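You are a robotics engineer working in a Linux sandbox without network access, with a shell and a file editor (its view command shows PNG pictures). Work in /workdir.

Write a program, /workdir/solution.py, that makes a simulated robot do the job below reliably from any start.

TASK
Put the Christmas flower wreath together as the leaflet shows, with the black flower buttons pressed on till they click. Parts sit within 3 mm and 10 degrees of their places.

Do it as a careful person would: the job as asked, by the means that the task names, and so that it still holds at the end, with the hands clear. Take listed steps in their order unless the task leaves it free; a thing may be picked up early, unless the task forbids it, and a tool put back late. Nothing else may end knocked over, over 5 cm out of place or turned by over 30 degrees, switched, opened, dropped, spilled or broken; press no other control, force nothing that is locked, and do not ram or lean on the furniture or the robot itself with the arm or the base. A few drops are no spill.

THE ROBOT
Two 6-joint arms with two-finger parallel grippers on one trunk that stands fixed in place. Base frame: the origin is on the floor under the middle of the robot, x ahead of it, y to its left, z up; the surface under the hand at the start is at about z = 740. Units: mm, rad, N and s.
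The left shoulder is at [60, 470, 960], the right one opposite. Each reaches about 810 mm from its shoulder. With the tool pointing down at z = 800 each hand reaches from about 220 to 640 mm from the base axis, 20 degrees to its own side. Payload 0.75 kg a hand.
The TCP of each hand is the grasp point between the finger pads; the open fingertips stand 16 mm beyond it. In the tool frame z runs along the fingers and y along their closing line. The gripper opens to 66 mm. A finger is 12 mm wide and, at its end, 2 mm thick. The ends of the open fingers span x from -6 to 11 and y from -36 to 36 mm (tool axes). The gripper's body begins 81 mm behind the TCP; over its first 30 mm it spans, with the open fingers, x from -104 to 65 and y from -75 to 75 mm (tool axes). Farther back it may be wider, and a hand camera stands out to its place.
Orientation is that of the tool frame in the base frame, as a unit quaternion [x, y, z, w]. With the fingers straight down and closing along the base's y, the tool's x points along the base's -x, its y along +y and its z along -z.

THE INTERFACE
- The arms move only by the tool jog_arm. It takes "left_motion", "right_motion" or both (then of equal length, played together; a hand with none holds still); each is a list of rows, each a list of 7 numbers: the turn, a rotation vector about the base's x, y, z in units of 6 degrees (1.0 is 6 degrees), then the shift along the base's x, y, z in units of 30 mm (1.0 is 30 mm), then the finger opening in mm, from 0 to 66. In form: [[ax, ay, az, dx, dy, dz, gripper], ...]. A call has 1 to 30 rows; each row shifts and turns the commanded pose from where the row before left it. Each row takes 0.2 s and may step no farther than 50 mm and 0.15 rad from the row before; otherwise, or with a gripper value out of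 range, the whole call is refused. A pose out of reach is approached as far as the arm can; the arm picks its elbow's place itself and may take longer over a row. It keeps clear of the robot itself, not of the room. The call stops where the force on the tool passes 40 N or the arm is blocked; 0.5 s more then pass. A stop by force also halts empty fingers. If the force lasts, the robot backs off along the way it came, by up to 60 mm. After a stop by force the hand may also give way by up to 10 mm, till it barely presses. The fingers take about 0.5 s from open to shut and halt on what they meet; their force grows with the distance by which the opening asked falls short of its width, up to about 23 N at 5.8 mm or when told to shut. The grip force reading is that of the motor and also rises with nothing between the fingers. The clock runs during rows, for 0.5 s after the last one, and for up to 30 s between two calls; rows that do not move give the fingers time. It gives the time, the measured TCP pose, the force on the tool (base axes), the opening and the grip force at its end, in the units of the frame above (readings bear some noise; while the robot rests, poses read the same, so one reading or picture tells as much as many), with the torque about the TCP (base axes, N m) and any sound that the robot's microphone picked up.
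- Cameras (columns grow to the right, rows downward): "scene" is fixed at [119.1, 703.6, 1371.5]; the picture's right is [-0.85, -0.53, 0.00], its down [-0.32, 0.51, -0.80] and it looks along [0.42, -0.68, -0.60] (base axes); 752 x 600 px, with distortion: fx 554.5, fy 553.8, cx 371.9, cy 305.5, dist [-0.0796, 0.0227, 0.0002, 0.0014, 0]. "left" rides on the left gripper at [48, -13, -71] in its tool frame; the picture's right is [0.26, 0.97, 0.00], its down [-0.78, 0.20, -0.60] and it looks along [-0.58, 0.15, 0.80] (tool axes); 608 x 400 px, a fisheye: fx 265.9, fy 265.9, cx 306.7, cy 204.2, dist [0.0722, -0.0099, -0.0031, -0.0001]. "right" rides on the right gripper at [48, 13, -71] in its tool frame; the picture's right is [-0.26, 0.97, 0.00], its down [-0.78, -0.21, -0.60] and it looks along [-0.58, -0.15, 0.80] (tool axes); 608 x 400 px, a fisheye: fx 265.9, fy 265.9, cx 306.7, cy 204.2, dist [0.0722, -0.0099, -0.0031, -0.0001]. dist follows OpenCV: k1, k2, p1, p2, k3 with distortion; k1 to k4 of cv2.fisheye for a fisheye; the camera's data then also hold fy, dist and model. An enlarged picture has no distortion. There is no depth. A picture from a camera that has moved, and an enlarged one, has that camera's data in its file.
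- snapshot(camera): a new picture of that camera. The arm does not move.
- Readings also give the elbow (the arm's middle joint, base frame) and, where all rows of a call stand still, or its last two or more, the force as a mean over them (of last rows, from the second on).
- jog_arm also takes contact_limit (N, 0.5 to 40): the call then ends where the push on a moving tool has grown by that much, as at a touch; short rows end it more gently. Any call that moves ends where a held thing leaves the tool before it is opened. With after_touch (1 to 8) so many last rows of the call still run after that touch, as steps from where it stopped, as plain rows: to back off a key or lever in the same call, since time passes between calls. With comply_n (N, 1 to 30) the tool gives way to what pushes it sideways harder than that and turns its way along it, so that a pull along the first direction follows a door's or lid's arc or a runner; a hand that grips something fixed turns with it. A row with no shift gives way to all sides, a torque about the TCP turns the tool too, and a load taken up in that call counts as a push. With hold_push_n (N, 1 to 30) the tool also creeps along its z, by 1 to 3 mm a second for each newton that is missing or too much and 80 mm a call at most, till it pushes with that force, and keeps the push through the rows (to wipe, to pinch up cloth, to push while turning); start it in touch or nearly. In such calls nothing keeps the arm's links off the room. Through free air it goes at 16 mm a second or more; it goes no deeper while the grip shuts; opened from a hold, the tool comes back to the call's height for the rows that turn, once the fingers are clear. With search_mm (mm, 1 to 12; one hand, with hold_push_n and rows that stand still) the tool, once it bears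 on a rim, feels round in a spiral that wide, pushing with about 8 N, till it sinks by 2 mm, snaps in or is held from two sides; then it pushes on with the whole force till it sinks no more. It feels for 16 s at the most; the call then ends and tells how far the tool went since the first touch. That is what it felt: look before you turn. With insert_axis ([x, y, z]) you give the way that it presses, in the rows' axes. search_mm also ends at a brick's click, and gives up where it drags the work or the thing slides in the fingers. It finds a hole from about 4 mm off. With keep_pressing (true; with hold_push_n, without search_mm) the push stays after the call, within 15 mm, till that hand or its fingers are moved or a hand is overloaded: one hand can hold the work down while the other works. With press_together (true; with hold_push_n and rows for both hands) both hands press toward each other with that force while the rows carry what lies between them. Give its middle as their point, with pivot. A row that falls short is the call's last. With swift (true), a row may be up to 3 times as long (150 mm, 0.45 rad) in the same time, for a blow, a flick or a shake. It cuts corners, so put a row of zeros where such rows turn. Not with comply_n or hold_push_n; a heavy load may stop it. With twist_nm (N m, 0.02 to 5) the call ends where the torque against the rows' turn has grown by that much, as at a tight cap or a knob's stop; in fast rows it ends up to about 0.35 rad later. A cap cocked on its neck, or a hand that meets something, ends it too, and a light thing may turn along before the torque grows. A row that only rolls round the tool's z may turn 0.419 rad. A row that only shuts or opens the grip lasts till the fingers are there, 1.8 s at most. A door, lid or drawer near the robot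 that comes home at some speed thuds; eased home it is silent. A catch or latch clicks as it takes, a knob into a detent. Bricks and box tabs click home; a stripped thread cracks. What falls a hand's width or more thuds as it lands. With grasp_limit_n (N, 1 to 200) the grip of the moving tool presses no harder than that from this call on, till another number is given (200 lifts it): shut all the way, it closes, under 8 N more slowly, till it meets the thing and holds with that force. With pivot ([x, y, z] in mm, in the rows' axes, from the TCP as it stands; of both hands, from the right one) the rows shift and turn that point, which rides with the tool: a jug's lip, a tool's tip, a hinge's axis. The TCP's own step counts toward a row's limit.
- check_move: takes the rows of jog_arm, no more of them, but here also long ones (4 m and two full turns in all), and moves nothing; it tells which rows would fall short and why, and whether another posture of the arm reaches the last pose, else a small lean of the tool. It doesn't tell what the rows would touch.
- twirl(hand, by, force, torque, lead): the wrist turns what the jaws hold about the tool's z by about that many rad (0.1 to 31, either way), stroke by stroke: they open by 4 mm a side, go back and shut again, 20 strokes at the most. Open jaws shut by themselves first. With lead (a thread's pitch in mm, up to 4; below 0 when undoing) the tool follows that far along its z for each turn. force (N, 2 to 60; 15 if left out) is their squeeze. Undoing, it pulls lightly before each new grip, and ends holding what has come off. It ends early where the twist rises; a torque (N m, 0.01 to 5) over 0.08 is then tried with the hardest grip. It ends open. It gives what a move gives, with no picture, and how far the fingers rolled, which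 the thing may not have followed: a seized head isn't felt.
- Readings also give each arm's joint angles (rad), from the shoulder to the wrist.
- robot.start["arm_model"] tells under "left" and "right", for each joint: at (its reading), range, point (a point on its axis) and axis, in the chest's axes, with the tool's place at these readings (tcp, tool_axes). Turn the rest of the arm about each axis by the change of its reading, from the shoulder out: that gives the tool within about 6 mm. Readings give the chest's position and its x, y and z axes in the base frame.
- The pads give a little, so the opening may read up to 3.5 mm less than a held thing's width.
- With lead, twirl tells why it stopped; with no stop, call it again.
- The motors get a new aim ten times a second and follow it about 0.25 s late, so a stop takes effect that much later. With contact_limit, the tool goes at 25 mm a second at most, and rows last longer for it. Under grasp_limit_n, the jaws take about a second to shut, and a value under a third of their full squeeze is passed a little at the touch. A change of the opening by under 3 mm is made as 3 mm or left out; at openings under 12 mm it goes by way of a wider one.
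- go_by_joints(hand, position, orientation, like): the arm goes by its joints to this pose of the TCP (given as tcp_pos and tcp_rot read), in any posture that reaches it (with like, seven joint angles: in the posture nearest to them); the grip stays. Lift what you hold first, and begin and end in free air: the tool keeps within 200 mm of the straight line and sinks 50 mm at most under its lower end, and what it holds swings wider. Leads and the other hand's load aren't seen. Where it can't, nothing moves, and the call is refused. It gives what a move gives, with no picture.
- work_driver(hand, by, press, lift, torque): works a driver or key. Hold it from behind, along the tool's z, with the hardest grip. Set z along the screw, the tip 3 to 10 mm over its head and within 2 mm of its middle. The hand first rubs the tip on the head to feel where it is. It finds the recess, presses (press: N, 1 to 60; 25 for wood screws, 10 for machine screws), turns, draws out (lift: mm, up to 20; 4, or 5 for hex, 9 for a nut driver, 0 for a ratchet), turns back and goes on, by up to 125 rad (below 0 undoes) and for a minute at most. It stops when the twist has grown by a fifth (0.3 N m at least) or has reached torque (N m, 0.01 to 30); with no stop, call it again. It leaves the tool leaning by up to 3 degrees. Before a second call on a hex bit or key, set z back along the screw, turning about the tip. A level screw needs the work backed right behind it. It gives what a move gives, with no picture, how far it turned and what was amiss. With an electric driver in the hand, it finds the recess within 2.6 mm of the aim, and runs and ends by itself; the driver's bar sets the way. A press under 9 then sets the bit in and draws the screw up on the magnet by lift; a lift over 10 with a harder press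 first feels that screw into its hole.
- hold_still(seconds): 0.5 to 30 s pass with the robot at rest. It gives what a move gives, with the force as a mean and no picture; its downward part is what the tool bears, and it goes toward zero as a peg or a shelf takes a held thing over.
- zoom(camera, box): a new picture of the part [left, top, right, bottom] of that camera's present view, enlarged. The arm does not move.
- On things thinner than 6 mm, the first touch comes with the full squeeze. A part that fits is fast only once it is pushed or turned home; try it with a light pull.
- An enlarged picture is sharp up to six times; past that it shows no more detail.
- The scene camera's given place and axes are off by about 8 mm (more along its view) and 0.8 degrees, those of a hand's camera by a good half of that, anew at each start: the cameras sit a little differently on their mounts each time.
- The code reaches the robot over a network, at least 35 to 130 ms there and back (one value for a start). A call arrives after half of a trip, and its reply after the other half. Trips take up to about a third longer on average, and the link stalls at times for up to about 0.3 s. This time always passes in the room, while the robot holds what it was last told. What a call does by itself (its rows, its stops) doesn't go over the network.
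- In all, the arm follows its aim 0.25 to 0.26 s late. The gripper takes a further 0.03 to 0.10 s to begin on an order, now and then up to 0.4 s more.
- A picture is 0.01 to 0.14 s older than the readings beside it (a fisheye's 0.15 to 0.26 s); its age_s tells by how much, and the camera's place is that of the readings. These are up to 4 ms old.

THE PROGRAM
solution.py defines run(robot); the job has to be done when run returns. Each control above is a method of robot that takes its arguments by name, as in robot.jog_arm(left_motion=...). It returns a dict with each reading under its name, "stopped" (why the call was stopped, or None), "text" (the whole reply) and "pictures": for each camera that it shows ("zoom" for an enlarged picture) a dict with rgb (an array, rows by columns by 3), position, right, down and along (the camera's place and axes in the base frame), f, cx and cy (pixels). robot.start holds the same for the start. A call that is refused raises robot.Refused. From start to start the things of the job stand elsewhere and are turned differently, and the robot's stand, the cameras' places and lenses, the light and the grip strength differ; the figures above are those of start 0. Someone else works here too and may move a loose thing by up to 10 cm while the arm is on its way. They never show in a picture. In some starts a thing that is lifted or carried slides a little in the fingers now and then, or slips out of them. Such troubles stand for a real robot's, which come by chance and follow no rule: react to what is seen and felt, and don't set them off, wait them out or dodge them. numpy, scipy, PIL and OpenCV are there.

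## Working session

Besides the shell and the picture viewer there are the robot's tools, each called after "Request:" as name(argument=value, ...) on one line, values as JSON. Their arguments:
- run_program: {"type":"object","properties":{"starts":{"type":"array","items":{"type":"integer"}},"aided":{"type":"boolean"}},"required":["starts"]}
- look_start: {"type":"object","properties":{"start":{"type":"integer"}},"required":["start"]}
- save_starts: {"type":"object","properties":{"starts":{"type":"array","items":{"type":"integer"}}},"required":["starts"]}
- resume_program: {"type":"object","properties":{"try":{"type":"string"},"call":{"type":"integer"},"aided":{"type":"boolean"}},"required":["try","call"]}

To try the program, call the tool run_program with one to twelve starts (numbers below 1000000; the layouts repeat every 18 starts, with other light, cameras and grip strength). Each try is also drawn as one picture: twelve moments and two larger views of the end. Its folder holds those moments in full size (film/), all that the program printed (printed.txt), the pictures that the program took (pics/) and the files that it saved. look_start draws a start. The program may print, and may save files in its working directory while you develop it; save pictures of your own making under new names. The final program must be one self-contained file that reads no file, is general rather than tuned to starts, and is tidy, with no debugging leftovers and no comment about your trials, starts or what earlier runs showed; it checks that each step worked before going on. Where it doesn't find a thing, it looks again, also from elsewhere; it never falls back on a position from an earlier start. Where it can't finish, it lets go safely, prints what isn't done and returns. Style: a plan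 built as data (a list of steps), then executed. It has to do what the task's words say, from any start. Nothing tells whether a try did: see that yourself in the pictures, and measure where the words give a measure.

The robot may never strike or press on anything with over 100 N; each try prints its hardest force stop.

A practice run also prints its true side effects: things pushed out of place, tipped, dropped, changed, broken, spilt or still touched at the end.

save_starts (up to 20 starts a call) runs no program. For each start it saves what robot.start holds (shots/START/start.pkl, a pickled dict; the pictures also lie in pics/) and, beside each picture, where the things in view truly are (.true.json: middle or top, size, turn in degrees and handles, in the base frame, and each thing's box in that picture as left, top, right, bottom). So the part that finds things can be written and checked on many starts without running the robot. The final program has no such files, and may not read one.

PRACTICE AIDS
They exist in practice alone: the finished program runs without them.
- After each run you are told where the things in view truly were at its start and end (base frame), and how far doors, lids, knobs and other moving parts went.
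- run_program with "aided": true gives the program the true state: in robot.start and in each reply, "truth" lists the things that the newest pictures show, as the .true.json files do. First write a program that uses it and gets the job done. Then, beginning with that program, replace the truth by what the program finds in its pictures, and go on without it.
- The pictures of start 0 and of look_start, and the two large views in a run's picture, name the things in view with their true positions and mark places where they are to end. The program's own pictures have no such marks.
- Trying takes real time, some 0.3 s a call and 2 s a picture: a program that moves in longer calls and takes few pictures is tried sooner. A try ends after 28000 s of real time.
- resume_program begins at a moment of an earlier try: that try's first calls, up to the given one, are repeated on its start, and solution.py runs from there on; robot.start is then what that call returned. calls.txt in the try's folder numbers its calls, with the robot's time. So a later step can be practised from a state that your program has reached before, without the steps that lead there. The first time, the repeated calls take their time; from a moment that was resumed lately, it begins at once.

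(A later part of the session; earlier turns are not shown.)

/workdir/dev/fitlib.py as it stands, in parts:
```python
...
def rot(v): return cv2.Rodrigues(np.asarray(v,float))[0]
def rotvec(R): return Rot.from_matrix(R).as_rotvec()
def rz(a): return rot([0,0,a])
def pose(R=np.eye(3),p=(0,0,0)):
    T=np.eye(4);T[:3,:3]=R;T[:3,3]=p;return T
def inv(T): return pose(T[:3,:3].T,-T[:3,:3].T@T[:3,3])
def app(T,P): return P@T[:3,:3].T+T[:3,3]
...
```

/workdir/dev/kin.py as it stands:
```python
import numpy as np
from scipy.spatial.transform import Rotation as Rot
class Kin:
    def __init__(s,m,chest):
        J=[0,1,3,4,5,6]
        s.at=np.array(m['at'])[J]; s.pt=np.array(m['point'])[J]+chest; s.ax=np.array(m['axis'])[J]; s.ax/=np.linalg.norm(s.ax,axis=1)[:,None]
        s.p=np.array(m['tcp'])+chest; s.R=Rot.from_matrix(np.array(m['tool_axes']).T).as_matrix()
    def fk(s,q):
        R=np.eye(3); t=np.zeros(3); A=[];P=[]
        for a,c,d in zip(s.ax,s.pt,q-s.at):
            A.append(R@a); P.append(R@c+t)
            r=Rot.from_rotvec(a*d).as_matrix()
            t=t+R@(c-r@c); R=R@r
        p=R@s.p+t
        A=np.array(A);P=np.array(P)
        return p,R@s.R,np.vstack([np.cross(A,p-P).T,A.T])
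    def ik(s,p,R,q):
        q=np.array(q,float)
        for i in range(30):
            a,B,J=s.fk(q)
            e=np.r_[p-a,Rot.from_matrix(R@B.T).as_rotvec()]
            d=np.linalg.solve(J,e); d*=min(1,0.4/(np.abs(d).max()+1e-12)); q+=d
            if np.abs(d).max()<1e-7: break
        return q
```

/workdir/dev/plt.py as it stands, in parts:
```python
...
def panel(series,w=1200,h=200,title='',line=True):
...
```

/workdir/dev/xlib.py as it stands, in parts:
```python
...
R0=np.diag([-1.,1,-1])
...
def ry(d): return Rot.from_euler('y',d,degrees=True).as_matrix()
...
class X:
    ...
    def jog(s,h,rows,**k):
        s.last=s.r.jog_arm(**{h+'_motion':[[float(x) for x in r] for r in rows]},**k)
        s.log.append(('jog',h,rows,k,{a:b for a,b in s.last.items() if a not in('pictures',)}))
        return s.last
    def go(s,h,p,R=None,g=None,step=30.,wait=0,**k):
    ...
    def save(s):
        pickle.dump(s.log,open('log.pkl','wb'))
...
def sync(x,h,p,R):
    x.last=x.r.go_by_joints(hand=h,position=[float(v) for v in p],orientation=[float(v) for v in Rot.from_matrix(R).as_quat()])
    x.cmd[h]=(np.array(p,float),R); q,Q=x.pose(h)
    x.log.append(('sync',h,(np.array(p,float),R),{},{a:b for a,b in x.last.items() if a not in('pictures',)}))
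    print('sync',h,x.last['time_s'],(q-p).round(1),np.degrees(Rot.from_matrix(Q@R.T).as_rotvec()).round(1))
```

View /workdir/pics/a.png

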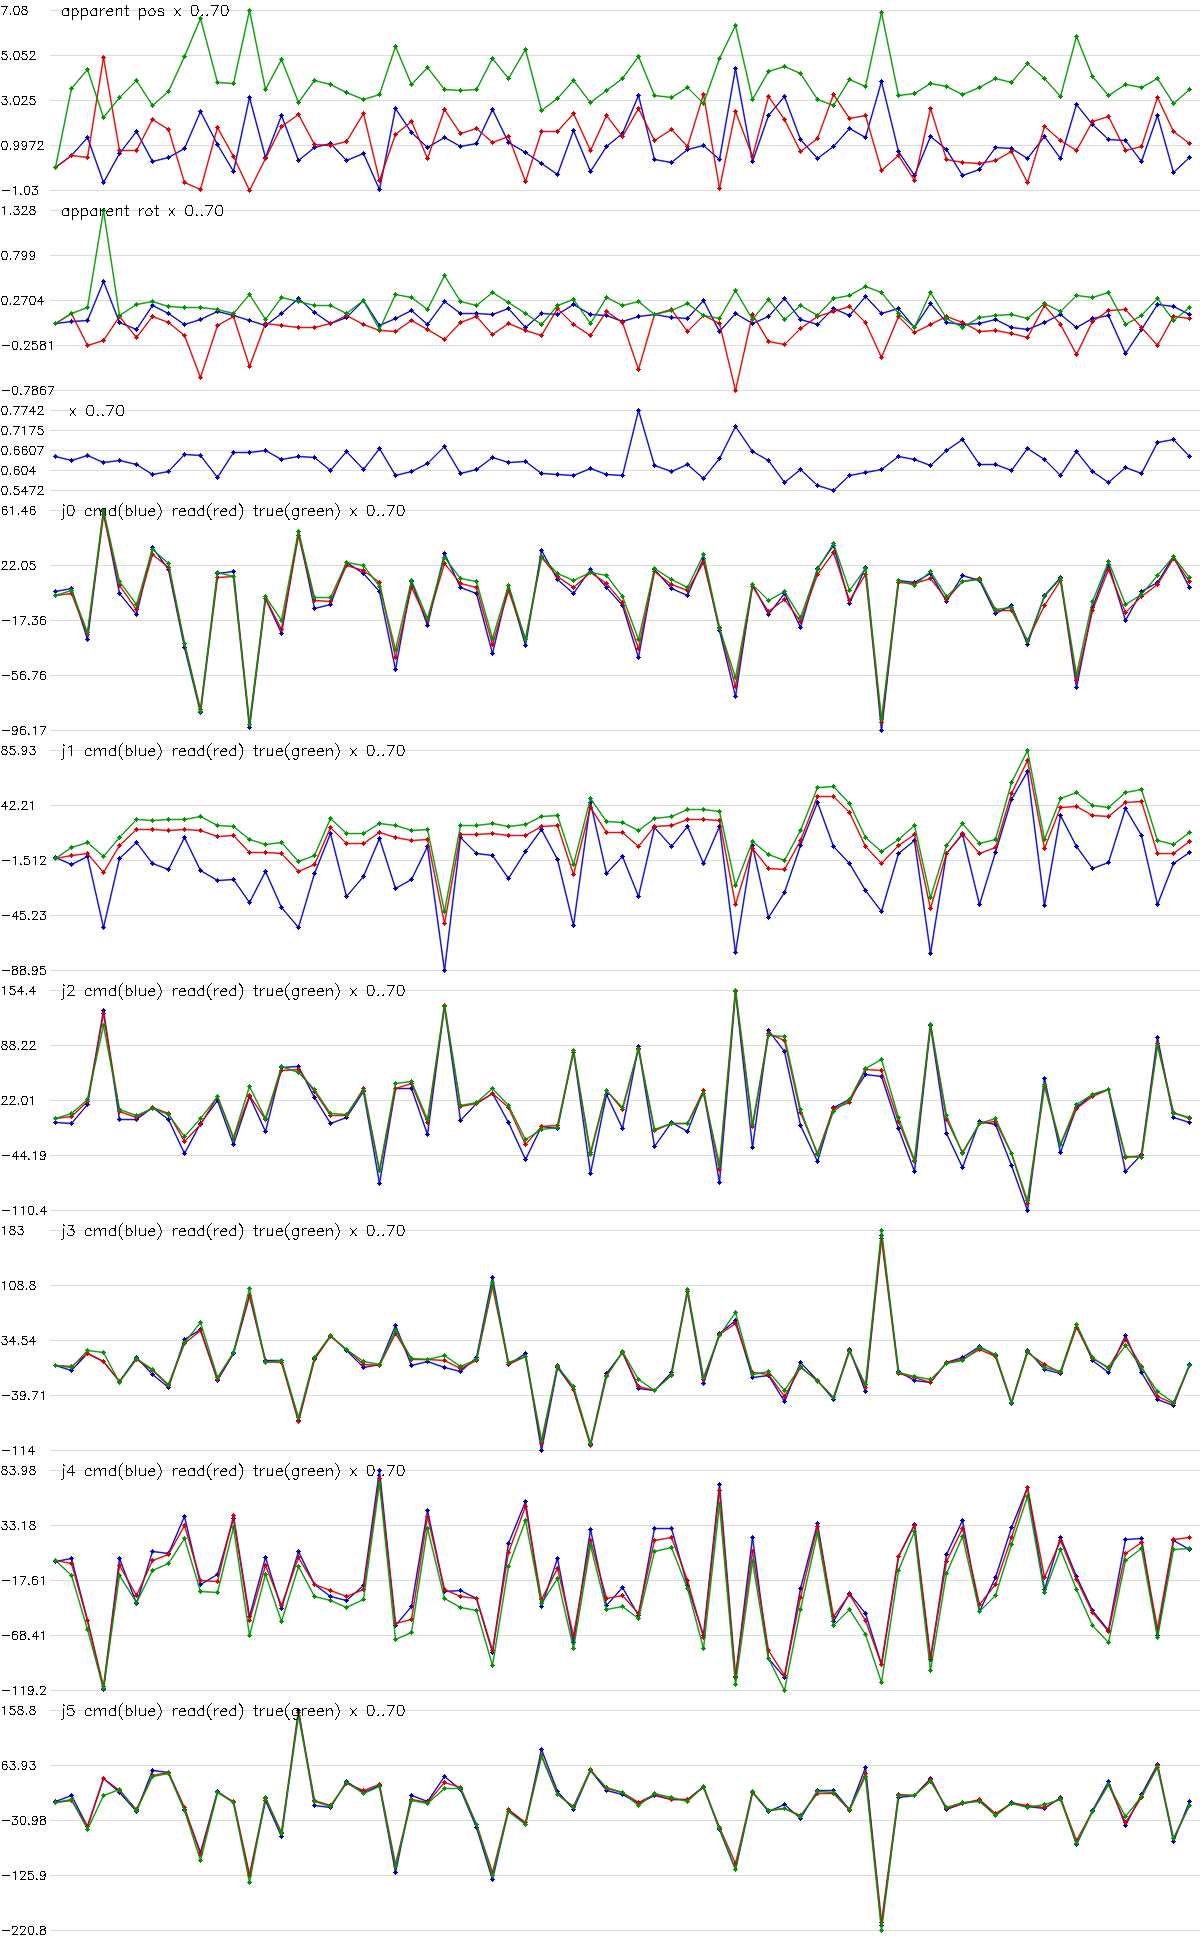

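```bash
cd /workdir; cat > dev/v5.py <<'E'
import pickle,sys,time
sys.path.insert(0,'dev'); import plt
from ringm import *
from kin import Kin
from scipy.optimize import least_squares
st=pickle.load(open('shots/17/start.pkl','rb'))
print(st['arm_model']['left'])
K=Kin(st['arm_model']['left'],np.array([0,0,960.]))
out=pickle.load(open('/tmp/tf.pkl','rb'))[1:]
def fkT(q): p,R,J=K.fk(q); return pose(R,p),J
def res(x):
    R=pose(rz(x[2]),[x[0],x[1],752]); M=pose(rot(x[9:12]),x[12:15]); r=[]
    for o in out:
        Tt=fkT(o['qr']+x[3:9])[0]@M
        D=Tt@inv(o['Tt'])@o['T']@inv(R)   # should be the identity
        r.append(np.r_[(app(D,o['Tt'][:3,3]-[0,0,50])-o['Tt'][:3,3]+[0,0,50])/.3,rotvec(D[:3,:3])/.002])
    return np.r_[np.ravel(r),x[3:9]/.05,x[9:12]/.01,x[12:15]/5]
x=np.zeros(15);x[:3]=[322,60,2.0]
s=least_squares(res,x,loss='soft_l1'); print(s.x.round(4))
r=res(s.x)[:-12].reshape(-1,6)*[.3,.3,.3,2,2,2]; print(r.std(0))
qr=np.array([o['qr'] for o in out]);qc=np.array([o['qc'] for o in out])
d=np.sign(np.diff(qr,axis=0,prepend=qr[:1]))
A=np.c_[d,np.ones(len(d))]; co=np.linalg.lstsq(A,r,rcond=None)[0]; print(co.round(2),(r-A@co).std(0))
P=[plt.panel(list(r[:,:3].T)),plt.panel(list(r[:,3:].T))]
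for j in range(6): P.append(plt.panel([(np.diff(qr[:,j])*1e3,(qc-qr)[1:,j]*1e3)],title='j%d  cmd-read vs step'%j,line=False,h=240))
plt.save('pics/a.png',P)
print(np.abs(qr-np.array([o['qj'] for o in out])).max(0))
E
python dev/v5.py
```

```text
{'at': [0.9067, 0.30631, 0.0, 1.3638, 0.0014, 1.4851, 0.90338], 'range': [[-3.05433, 3.05433], [-1.81514, 1.22173], [0.0, 0.0], [0.03491, 3.10669], [-3.05433, 3.05433], [-1.8326, 2.19911], [-3.05433, 3.05433]], 'point': [[60.0, 470.0, -48.0], [60.0, 470.0, 0.0], [60.0, 470.0, 0.0], [150.7, 354.1, 268.1], [273.4, 197.3, 248.3], [334.7, 119.0, 238.4], [333.8, 120.0, 133.6]], 'axis': [[0.0, 0.0, -1.0], [0.7875, 0.6164, 0.0], [0.0, 0.0, 0.0], [0.7875, 0.6164, 0.0], [-0.6133, 0.7836, 0.099], [0.7874, 0.6165, -0.0014], [0.0094, -0.0097, 0.9999]], 'slides': [False, False, False, False, False, False, False], 'tcp': [332.9, 120.9, 38.6], 'tool_axes': [[-1.0, 0.0024, 0.0087], [0.0025, 1.0, 0.0097], [-0.0086, 0.0097, -0.9999]]}
[ 3.456415e+02  8.060340e+01  2.004900e+00 -2.460000e-02  1.800000e-03
 -4.300000e-03 -8.020000e-02  7.300000e-03 -1.000000e-04 -9.500000e-03
 -6.900000e-03  0.000000e+00 -3.871000e+00  3.916000e-01 -7.239000e-01]
[0.33075587 0.22313186 0.22127973 1.28032176 2.34806153 2.17771302]
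[[-0.02 -0.03  0.03 -0.    0.67  0.01]
 [-0.02  0.05 -0.14 -0.04 -0.33 -0.12]
 [-0.15  0.12 -0.03  0.03  0.25  0.25]
 [-0.04 -0.01  0.03 -0.02  0.07  0.35]
 [-0.04  0.1  -0.03  0.05  0.58  0.12]
 [ 0.02 -0.03 -0.    0.13 -0.81  0.25]
 [-0.01 -0.02  0.03 -0.02 -0.16  0.15]] [0.30344985 0.18950088 0.16896816 1.27089702 2.25410208 2.14524534]
[0.00164599 0.00206196 0.00301396 0.00263643 0.00383214 0.00338577]
```

View /workdir/pics/a.png

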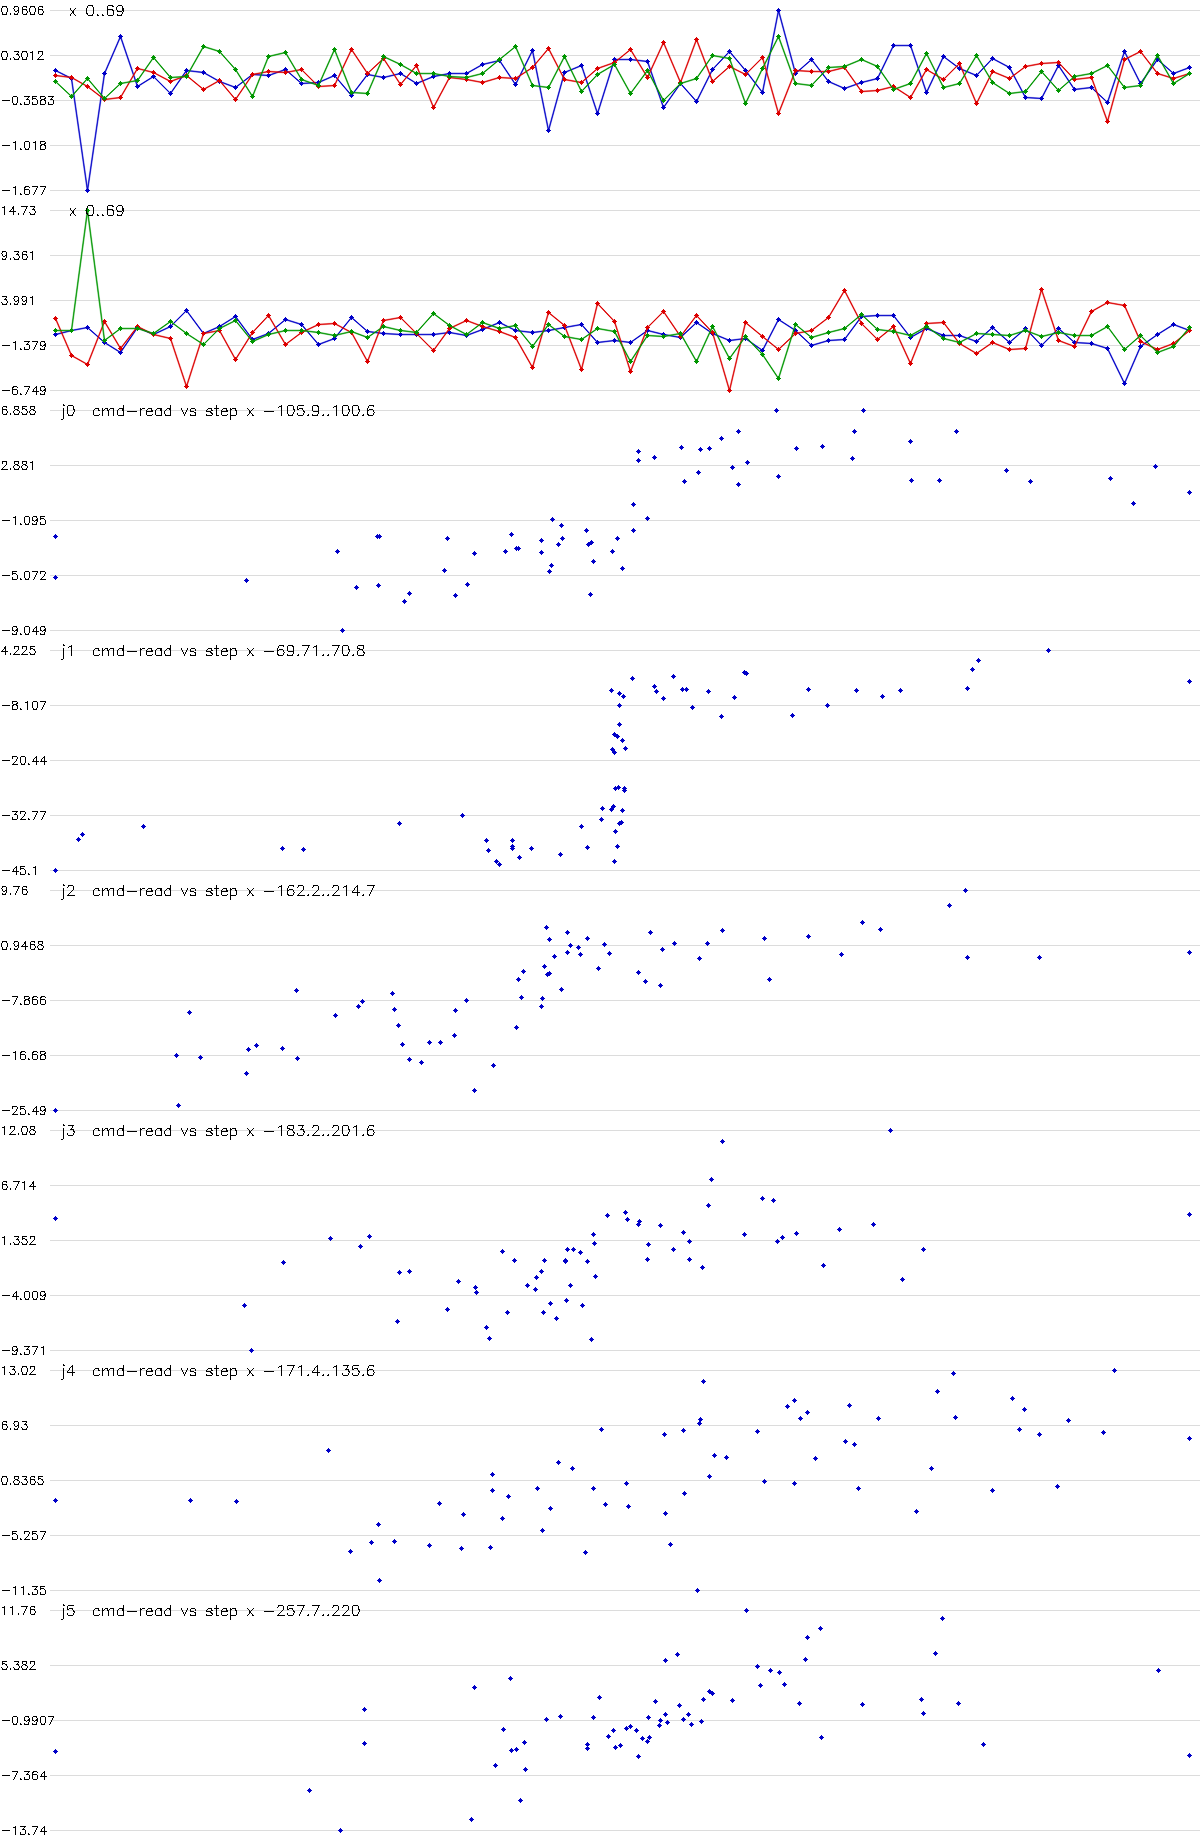

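```bash
cd /workdir; cat > dev/e5.py <<'E'
def run(robot):
    x=X(robot); data=[]
    for h,sg in(('left',1),('right',-1)):
        K=Kin(robot.start['arm_model'][h],np.array([0,0,960.]))
        def rd():
            p,R=x.pose(h); return K.ik(p,R,np.array(x.last[h+'_joint angles'])[[0,1,3,4,5,6]])
        def to(qs):
            rows=[];p0,Rc=x.cmd[h]
            for q in qs:
                p,R,_=K.fk(q); rows.append(list(np.degrees(Rot.from_matrix(R@Rc.T).as_rotvec())/6)+list((p-p0)/30)+[66]); p0,Rc=p,R
            x.jog(h,rows); x.cmd[h]=(p0,Rc); data.append((h,k,qs[-1].copy(),rd(),x.last[h+'_wrist_force'],x.last['stopped']))
        sync(x,h,[400,sg*500,1000],R0)
        for k,(r,z,tilt,yaw) in enumerate([(280,880,0,0),(380,880,0,60),(470,870,0,-90),(540,870,0,0),(570,870,0,120),(600,880,-20,0)]):
            az=sg*14
            p=np.array([60+r*np.cos(np.radians(az)),sg*470+r*np.sin(np.radians(az)),z]);R=rz(az+yaw)@ry(tilt)@R0
            x.go(h,p,R); q=K.ik(p,R,rd())
            for s in(np.array([1,-1,1,1,1,1]),np.array([-1,1,-1,-1,-1,-1]),np.array([1,-1,-1,-1,1,-1]),np.array([-1,1,1,1,-1,1])):
                st=s*np.array([.004,.01,.009,.006,.006,.006])
                to([q+st*(i+1) for i in range(6)]); q=q+st*6
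                for d in(.002,.002,.002,.002,.006):
                    q=q+s*d; to([q])
        x.go(h,[400,sg*500,1000],R0)
    pickle.dump(data,open('data.pkl','wb'))
E
cat dev/xlib.py dev/kin.py dev/e5.py > solution.py
```

```text
(no output)
```

Request:
run_program(starts=[1,2,3])

```text
start 1: the program ran to its end; ended at 325 s after 304 calls; force stops 0; side effects: none; picture: runs/008_start1/film.png
truly, at the start (base frame, mm): wreath ring middle [434.0, 46.0, 759.0], turned -87.0 degrees; wooden leaf pair middle [305.0, 444.0, 760.0], turned -176.0 degrees; pink wooden flower middle [480.0, 395.0, 760.0], turned 94.0 degrees; holly collar middle [355.0, -251.0, 761.0], turned 133.0 degrees; red battery candle middle [517.0, -177.0, 794.0], turned 103.0 degrees; wooden leaf pair middle [310.0, 380.0, 760.0], turned -176.0 degrees; orange wooden flower middle [398.0, 453.0, 760.0], turned 119.0 degrees; holly collar middle [379.0, -349.0, 761.0], turned 133.0 degrees; red battery candle middle [531.0, -232.0, 794.0], turned 103.0 degrees; wooden leaf pair middle [315.0, 317.0, 760.0], turned -176.0 degrees; teal wooden flower middle [408.0, 325.0, 760.0], turned 144.0 degrees; holly collar middle [443.0, -230.0, 761.0], turned 133.0 degrees; red battery candle middle [544.0, -286.0, 794.0], turned 103.0 degrees; wooden leaf pair middle [320.0, 253.0, 760.0], turned -176.0 degrees; yellow wooden flower middle [488.0, 266.0, 760.0], turned 169.0 degrees; holly collar middle [466.0, -328.0, 761.0], turned 133.0 degrees
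truly, at the end (base frame, mm): wreath ring middle [434.0, 46.0, 759.0], turned -87.0 degrees; wooden leaf pair middle [305.0, 444.0, 760.0], turned -176.0 degrees; pink wooden flower middle [480.0, 395.0, 760.0], turned 94.0 degrees; holly collar middle [355.0, -251.0, 761.0], turned 133.0 degrees; red battery candle middle [517.0, -177.0, 794.0], turned 103.0 degrees; wooden leaf pair middle [310.0, 380.0, 760.0], turned -176.0 degrees; orange wooden flower middle [398.0, 453.0, 760.0], turned 119.0 degrees; holly collar middle [379.0, -349.0, 761.0], turned 133.0 degrees; red battery candle middle [531.0, -232.0, 794.0], turned 103.0 degrees; wooden leaf pair middle [315.0, 317.0, 760.0], turned -176.0 degrees; teal wooden flower middle [408.0, 325.0, 760.0], turned 144.0 degrees; holly collar middle [443.0, -230.0, 761.0], turned 133.0 degrees; red battery candle middle [544.0, -286.0, 794.0], turned 103.0 degrees; wooden leaf pair middle [320.0, 253.0, 760.0], turned -176.0 degrees; yellow wooden flower middle [488.0, 266.0, 760.0], turned 169.0 degrees; holly collar middle [466.0, -328.0, 761.0], turned 133.0 degrees
sync left 2.0 [  1.6  -1.7 -10.5] [-0.2  1.7  0. ]
left t 137.1 cmd [642.2 615.2 880. ] err [ -5.4  -4.  -30.4] rot [-0.6  3.   0.3] F [22.0, 4.8, -3.0] gap 66.1 None
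sync right 164.4 [  2.3   1.8 -10. ] [ 0.1  1.6 -0.1]
right t 299.4 cmd [ 642.2 -615.2  880. ] err [ -5.5   1.9 -29.6] rot [0.7 2.9 0.3] F [22.7, -6.1, -2.5] gap 66.1 None

start 2: the program ran to its end; ended at 324 s after 304 calls; force stops 0; side effects: none; picture: runs/008_start2/film.png
truly, at the start (base frame, mm): wreath ring middle [488.0, -1.0, 759.0], turned -93.0 degrees; wooden leaf pair middle [355.0, 399.0, 760.0], turned -180.0 degrees; pink wooden flower middle [525.0, 337.0, 760.0], turned 90.0 degrees; holly collar middle [335.0, -240.0, 761.0], turned 119.0 degrees; red battery candle middle [510.0, -210.0, 794.0], turned 89.0 degrees; wooden leaf pair middle [355.0, 335.0, 760.0], turned -180.0 degrees; orange wooden flower middle [448.0, 400.0, 760.0], turned 115.0 degrees; holly collar middle [332.0, -340.0, 761.0], turned 119.0 degrees; red battery candle middle [509.0, -266.0, 794.0], turned 89.0 degrees; wooden leaf pair middle [355.0, 271.0, 760.0], turned -180.0 degrees; teal wooden flower middle [448.0, 272.0, 760.0], turned 140.0 degrees; holly collar middle [425.0, -242.0, 761.0], turned 119.0 degrees; red battery candle middle [508.0, -322.0, 794.0], turned 89.0 degrees; wooden leaf pair middle [355.0, 207.0, 760.0], turned -180.0 degrees; yellow wooden flower middle [523.0, 207.0, 760.0], turned 165.0 degrees; holly collar middle [422.0, -342.0, 761.0], turned 119.0 degrees
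truly, at the end (base frame, mm): wreath ring middle [488.0, -1.0, 759.0], turned -93.0 degrees; wooden leaf pair middle [355.0, 399.0, 760.0], turned -180.0 degrees; holly collar middle [335.0, -240.0, 761.0], turned 119.0 degrees; red battery candle middle [510.0, -210.0, 794.0], turned 89.0 degrees; wooden leaf pair middle [355.0, 335.0, 760.0], turned -180.0 degrees; orange wooden flower middle [448.0, 400.0, 760.0], turned 115.0 degrees; holly collar middle [332.0, -340.0, 761.0], turned 119.0 degrees; red battery candle middle [509.0, -266.0, 794.0], turned 89.0 degrees; wooden leaf pair middle [355.0, 271.0, 760.0], turned -180.0 degrees; teal wooden flower middle [448.0, 272.0, 760.0], turned 140.0 degrees; holly collar middle [425.0, -242.0, 761.0], turned 119.0 degrees; red battery candle middle [508.0, -322.0, 794.0], turned 89.0 degrees; wooden leaf pair middle [355.0, 207.0, 760.0], turned -180.0 degrees; yellow wooden flower middle [523.0, 207.0, 760.0], turned 165.0 degrees; holly collar middle [422.0, -342.0, 761.0], turned 119.0 degrees; red battery candle middle [507.0, -378.0, 794.0], turned 89.0 degrees
sync left 2.1 [ 0.9 -1.8 -9.9] [-0.3  1.7 -0.1]
left t 136.5 cmd [642.2 615.2 880. ] err [ -5.9  -4.3 -30. ] rot [-0.9  3.2  0.3] F [17.4, 3.3, -3.2] gap 65.9 None
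sync right 163.3 [  1.1   1.8 -11. ] [0.1 1.9 0.2]
right t 298.1 cmd [ 642.2 -615.2  880. ] err [ -6.5   1.6 -30.3] rot [0.8 3.  0.5] F [19.3, -4.4, -3.7] gap 65.9 None

start 3: the program ran to its end; ended at 340 s after 304 calls; force stops 0; side effects: none; picture: runs/008_start3/film.png
truly, at the start (base frame, mm): wreath ring middle [518.0, 57.0, 759.0], turned 86.0 degrees; wooden leaf pair middle [347.0, 469.0, 760.0], turned -178.0 degrees; pink wooden flower middle [519.0, 412.0, 760.0], turned 92.0 degrees; holly collar middle [359.0, -216.0, 761.0], turned 137.0 degrees; red battery candle middle [517.0, -133.0, 794.0], turned 107.0 degrees; wooden leaf pair middle [349.0, 405.0, 760.0], turned -178.0 degrees; orange wooden flower middle [440.0, 474.0, 760.0], turned 117.0 degrees; holly collar middle [388.0, -312.0, 761.0], turned 137.0 degrees; red battery candle middle [533.0, -187.0, 794.0], turned 107.0 degrees; wooden leaf pair middle [351.0, 341.0, 760.0], turned -178.0 degrees; teal wooden flower middle [444.0, 345.0, 760.0], turned 142.0 degrees; holly collar middle [445.0, -190.0, 761.0], turned 137.0 degrees; red battery candle middle [549.0, -240.0, 794.0], turned 107.0 degrees; wooden leaf pair middle [353.0, 277.0, 760.0], turned -178.0 degrees; yellow wooden flower middle [521.0, 283.0, 760.0], turned 167.0 degrees; holly collar middle [474.0, -286.0, 761.0], turned 137.0 degrees
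truly, at the end (base frame, mm): wreath ring middle [518.0, 57.0, 759.0], turned 86.0 degrees; wooden leaf pair middle [347.0, 469.0, 760.0], turned -178.0 degrees; pink wooden flower middle [519.0, 412.0, 760.0], turned 92.0 degrees; holly collar middle [359.0, -216.0, 761.0], turned 137.0 degrees; red battery candle middle [517.0, -133.0, 794.0], turned 107.0 degrees; wooden leaf pair middle [349.0, 405.0, 760.0], turned -178.0 degrees; orange wooden flower middle [440.0, 474.0, 760.0], turned 117.0 degrees; holly collar middle [388.0, -312.0, 761.0], turned 137.0 degrees; red battery candle middle [533.0, -187.0, 794.0], turned 107.0 degrees; wooden leaf pair middle [351.0, 341.0, 760.0], turned -178.0 degrees; teal wooden flower middle [444.0, 345.0, 760.0], turned 142.0 degrees; holly collar middle [445.0, -190.0, 761.0], turned 137.0 degrees; red battery candle middle [549.0, -240.0, 794.0], turned 107.0 degrees; wooden leaf pair middle [353.0, 277.0, 760.0], turned -178.0 degrees; yellow wooden flower middle [521.0, 283.0, 760.0], turned 167.0 degrees; holly collar middle [474.0, -286.0, 761.0], turned 137.0 degrees
sync left 1.9 [ 1.1 -1.6 -9.9] [-0.3  1.8  0.2]
left t 143.8 cmd [642.2 615.2 880. ] err [ -5.9  -4.  -29.8] rot [-0.7  3.1  0.2] F [13.7, 2.7, -4.6] gap 65.9 None
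sync right 172.3 [  1.2   1.5 -10.5] [-0.1  1.9  0. ]
right t 313.7 cmd [ 642.2 -615.2  880. ] err [ -6.8   1.6 -31.4] rot [0.9 3.1 0.3] F [18.9, -3.8, -3.4] gap 65.9 None
```

```bash
cd /workdir; cat > dev/v6.py <<'E'
import pickle,sys,numpy as np
sys.path.insert(0,'dev'); import plt
np.set_printoptions(linewidth=200,suppress=True,precision=1)
S=np.array([[1,-1,1,1,1,1],[-1,1,-1,-1,-1,-1],[1,-1,-1,-1,1,-1],[-1,1,1,1,-1,1]])
E=[]
for n in(1,2,3):
    d=pickle.load(open(f'runs/008_start{n}/data.pkl','rb'))
    e=np.array([(x[2]-x[3])*1e3 for x in d]).reshape(2,6,4,6,6); E.append(e)
    for h in range(2):
        for k in range(6):
            m=e[h,k].mean(1); up=np.array([m[S[:,j]>0,j].mean() for j in range(6)]); dn=np.array([m[S[:,j]<0,j].mean() for j in range(6)])
            print(n,h,k,'bias',(up+dn)/2,'w',(up-dn)/2,'sd',e[h,k].std(1).mean(0), np.array(d[h*144+k*24][2]).round(2).tolist() if n==1 else '')
plt.save('pics/a.png',[plt.panel([e[0,:,:,:,j].ravel() for e in E],h=260,w=1600,title='j%d'%j) for j in range(6)])
E
python dev/v6.py
```

```text
1 0 0 bias [ -0.1 -12.5  -5.4   0.5  -1.9  -0.6] w [ 2.7 13.9  6.5  2.3  4.3  1.2] sd [2.  1.9 1.5 2.5 1.7 3.6] [-0.22, -0.12, 2.34, 0.04, 0.95, 0.04]
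1 0 1 bias [ -0.6 -20.2  -5.1  -2.1   0.3  -1.9] w [ 3.  17.7  6.9  2.8  3.9  2. ] sd [1.1 1.  1.6 2.6 1.9 2.6] [-0.22, 0.17, 1.96, 0.04, 1.05, 1.08]
1 0 2 bias [ -1.6 -26.   -5.   -0.8   2.3  -4.4] w [ 2.8 19.7  6.9  2.8  2.9  2.7] sd [1.  1.5 2.1 2.1 2.8 2.5] [-0.22, 0.44, 1.55, 0.04, 1.18, -1.53]
1 0 3 bias [ -1.7 -31.5  -3.   -0.5  -0.9  -3.9] w [ 2.8 22.4  5.7  2.2  0.2  3.3] sd [1.1 1.5 2.2 2.  2.8 2. ] [-0.22, 0.69, 1.11, 0.04, 1.38, 0.04]
1 0 4 bias [ -1.7 -25.7 -14.4  -1.    5.5  -3.2] w [ 3.3 21.4  4.3  1.9  3.4  5. ] sd [0.8 1.8 3.2 1.3 2.8 1.8] [-0.22, 0.84, 0.83, 0.04, 1.5, 2.13]
1 0 5 bias [ -1.5 -26.3 -11.7   0.5   3.1  -6.3] w [ 3.1 21.3  5.2  2.5  2.9  1.6] sd [0.9 1.9 2.7 2.1 2.8 2.2] [-0.22, 0.66, 1.17, 0.04, 0.99, 0.04]
1 1 0 bias [ -1.8 -13.2  -4.9   1.1  -1.3  -2. ] w [ 3.4 12.9  7.5  2.6  3.1  2.3] sd [1.9 1.5 1.6 2.1 2.6 3.6] [-0.22, -0.12, 2.34, 0.04, 0.95, 0.03]
1 1 1 bias [ -0.8 -20.4  -5.5   2.1   1.4  -1.9] w [ 2.6 15.9  6.8  2.7  2.7  3.4] sd [1.4 2.  2.6 1.9 2.5 2.1] [-0.22, 0.17, 1.96, 0.04, 1.05, -1.01]
1 1 2 bias [ -1.  -28.1  -2.3  -1.9   1.6  -0.2] w [ 3.1 17.8  5.9  2.7  2.9  1.9] sd [1.2 2.  2.8 2.3 3.2 2.8] [-0.22, 0.44, 1.55, 0.04, 1.18, 1.61]
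1 1 3 bias [ -1.9 -31.1  -1.6   0.4  -1.9  -2.1] w [ 3.3 20.5  9.5  2.8  4.5  3. ] sd [0.8 1.8 2.9 1.6 2.3 1.8] [-0.22, 0.69, 1.11, 0.04, 1.38, 0.04]
1 1 4 bias [ -2.9 -28.5  -9.6   2.    3.6  -2.6] w [ 2.9 18.5  7.   3.3  4.8  5.6] sd [0.9 3.3 4.3 1.9 4.8 1.2] [-0.22, 0.84, 0.83, 0.04, 1.5, -2.06]
1 1 5 bias [ -1.8 -28.3  -7.8   2.4  -1.4  -0.7] w [ 2.5 20.2  7.4  1.2  3.5  3.7] sd [1.  1.6 2.  2.1 1.8 2.1] [-0.22, 0.66, 1.17, 0.04, 0.99, 0.04]
2 0 0 bias [ -0.8 -11.9  -5.8   0.8  -1.2   0.1] w [ 2.5 13.3  6.   2.3  3.3  1.5] sd [1.5 1.6 2.1 2.2 2.9 3. ] 
2 0 1 bias [  0.2 -20.   -4.9  -0.2  -0.1  -1.5] w [ 2.2 16.5  7.5  3.7  4.4  2.3] sd [1.4 1.3 1.2 2.4 2.3 2.8] 
2 0 2 bias [ -2.  -26.   -4.9   1.3   2.2  -5.1] w [ 2.1 20.1  6.3  2.6  2.9  2.4] sd [1.1 1.4 1.9 2.3 2.5 2.5] 
2 0 3 bias [ -1.8 -29.8  -5.4  -0.2   0.9  -2.9] w [ 2.9 21.9  4.6  2.8  3.3  3.2] sd [1.  1.7 3.2 2.5 2.5 1.7] 
2 0 4 bias [ -1.8 -26.9 -11.4  -0.6   3.8  -5.3] w [ 2.6 22.4  2.   2.2  2.1  2.9] sd [0.9 2.6 3.5 2.2 3.7 1.4] 
2 0 5 bias [ -2.1 -26.2 -10.    1.    0.3  -6.4] w [ 2.2 22.   3.3  2.5  2.3  2.2] sd [0.9 1.7 3.2 2.  3.1 1.7] 
2 1 0 bias [ -1.  -13.   -4.8   2.   -1.5  -3. ] w [ 2.9 13.2  6.6  3.1  4.2  0.8] sd [1.5 1.5 1.8 2.5 1.8 2. ] 
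2 1 1 bias [ -1.3 -20.2  -4.6   1.4  -0.   -2.8] w [ 3.2 16.   4.3  2.3  2.5  3.2] sd [1.1 1.3 1.8 2.2 2.3 2.3] 
2 1 2 bias [ -0.9 -26.9  -4.4  -3.    2.8   0.4] w [ 2.5 18.3  6.7  2.9  4.6  3.2] sd [1.1 1.1 1.3 2.1 1.6 2.1] 
2 1 3 bias [ -2.2 -30.5  -2.5   0.6  -1.9  -2.3] w [ 3.3 20.1  3.   2.3  3.2  4. ] sd [0.7 1.9 3.7 1.5 3.1 2.1] 
2 1 4 bias [ -2.2 -27.3 -10.    0.8   3.   -1.7] w [ 2.9 22.2  1.2  3.   1.4  4.2] sd [0.7 2.7 3.7 1.7 3.5 2.6] 
2 1 5 bias [ -1.9 -26.2  -8.9   1.   -1.8   0.7] w [ 3.  19.4  3.4  2.7  5.5  1.4] sd [1.3 1.2 2.4 3.1 2.5 2.2] 
3 0 0 bias [ -0.1 -13.5  -5.3   0.8   0.1  -1.5] w [ 3.3 12.7  6.9  4.2  4.1  1.4] sd [1.3 1.2 1.4 2.2 2.1 2.7] 
3 0 1 bias [ -0.2 -20.1  -4.6  -0.1  -1.1  -1.9] w [ 3.4 15.6  6.5  3.8  4.1  3.2] sd [1.5 1.6 2.1 2.4 2.7 2.3] 
3 0 2 bias [ -1.5 -25.9  -4.3   0.6   2.8  -4.9] w [ 2.7 17.5  5.6  3.1  2.9  2.7] sd [0.9 1.7 2.6 1.8 2.6 2.6] 
3 0 3 bias [ -1.6 -29.7  -5.7   0.8   1.8  -4.4] w [ 3.2 19.6  5.9  2.7  2.9  4.4] sd [0.8 2.  2.8 1.8 2.8 2.1] 
3 0 4 bias [ -2.2 -26.4 -12.4   0.5   4.8  -4.5] w [ 3.3 19.6  3.7  3.7  1.9  4.5] sd [0.7 1.8 3.5 1.9 4.1 2.4] 
3 0 5 bias [ -2.  -25.5 -10.8   1.4   1.6  -7.9] w [ 2.6 19.9  6.1  3.   3.4  3.4] sd [1.  1.6 3.  3.1 2.5 2.3] 
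3 1 0 bias [ -0.5 -14.2  -4.7   0.7  -1.1  -1.3] w [ 1.7 14.5  7.5  3.6  4.2  1.5] sd [1.6 1.6 1.8 2.7 2.5 3.6] 
3 1 1 bias [ -1.1 -19.8  -6.    1.7   0.4  -2.7] w [ 2.6 17.7  7.8  2.8  5.3  2.9] sd [0.9 1.2 1.6 1.7 2.1 1.8] 
3 1 2 bias [ -1.2 -27.5  -3.9  -1.    0.3  -0. ] w [ 3.1 20.1  7.1  2.4  4.9  3.7] sd [1.2 1.2 2.4 2.  2.7 1.8] 
3 1 3 bias [ -1.8 -30.   -6.2   1.5   1.   -1.7] w [ 2.9 22.9  6.4  2.3  2.6  3.9] sd [1.  1.4 2.3 2.1 2.2 2. ] 
3 1 4 bias [ -2.6 -29.2 -10.    2.5   1.8  -3. ] w [ 2.9 23.4  6.2  3.6  3.2  4.4] sd [0.9 1.7 2.8 1.6 2.6 2.2] 
3 1 5 bias [ -2.2 -26.7 -11.3   2.9   1.1  -1.2] w [ 2.4 22.6  7.2  1.9  3.5  4.4] sd [0.9 1.4 2.7 2.1 3.4 2.3] 
```

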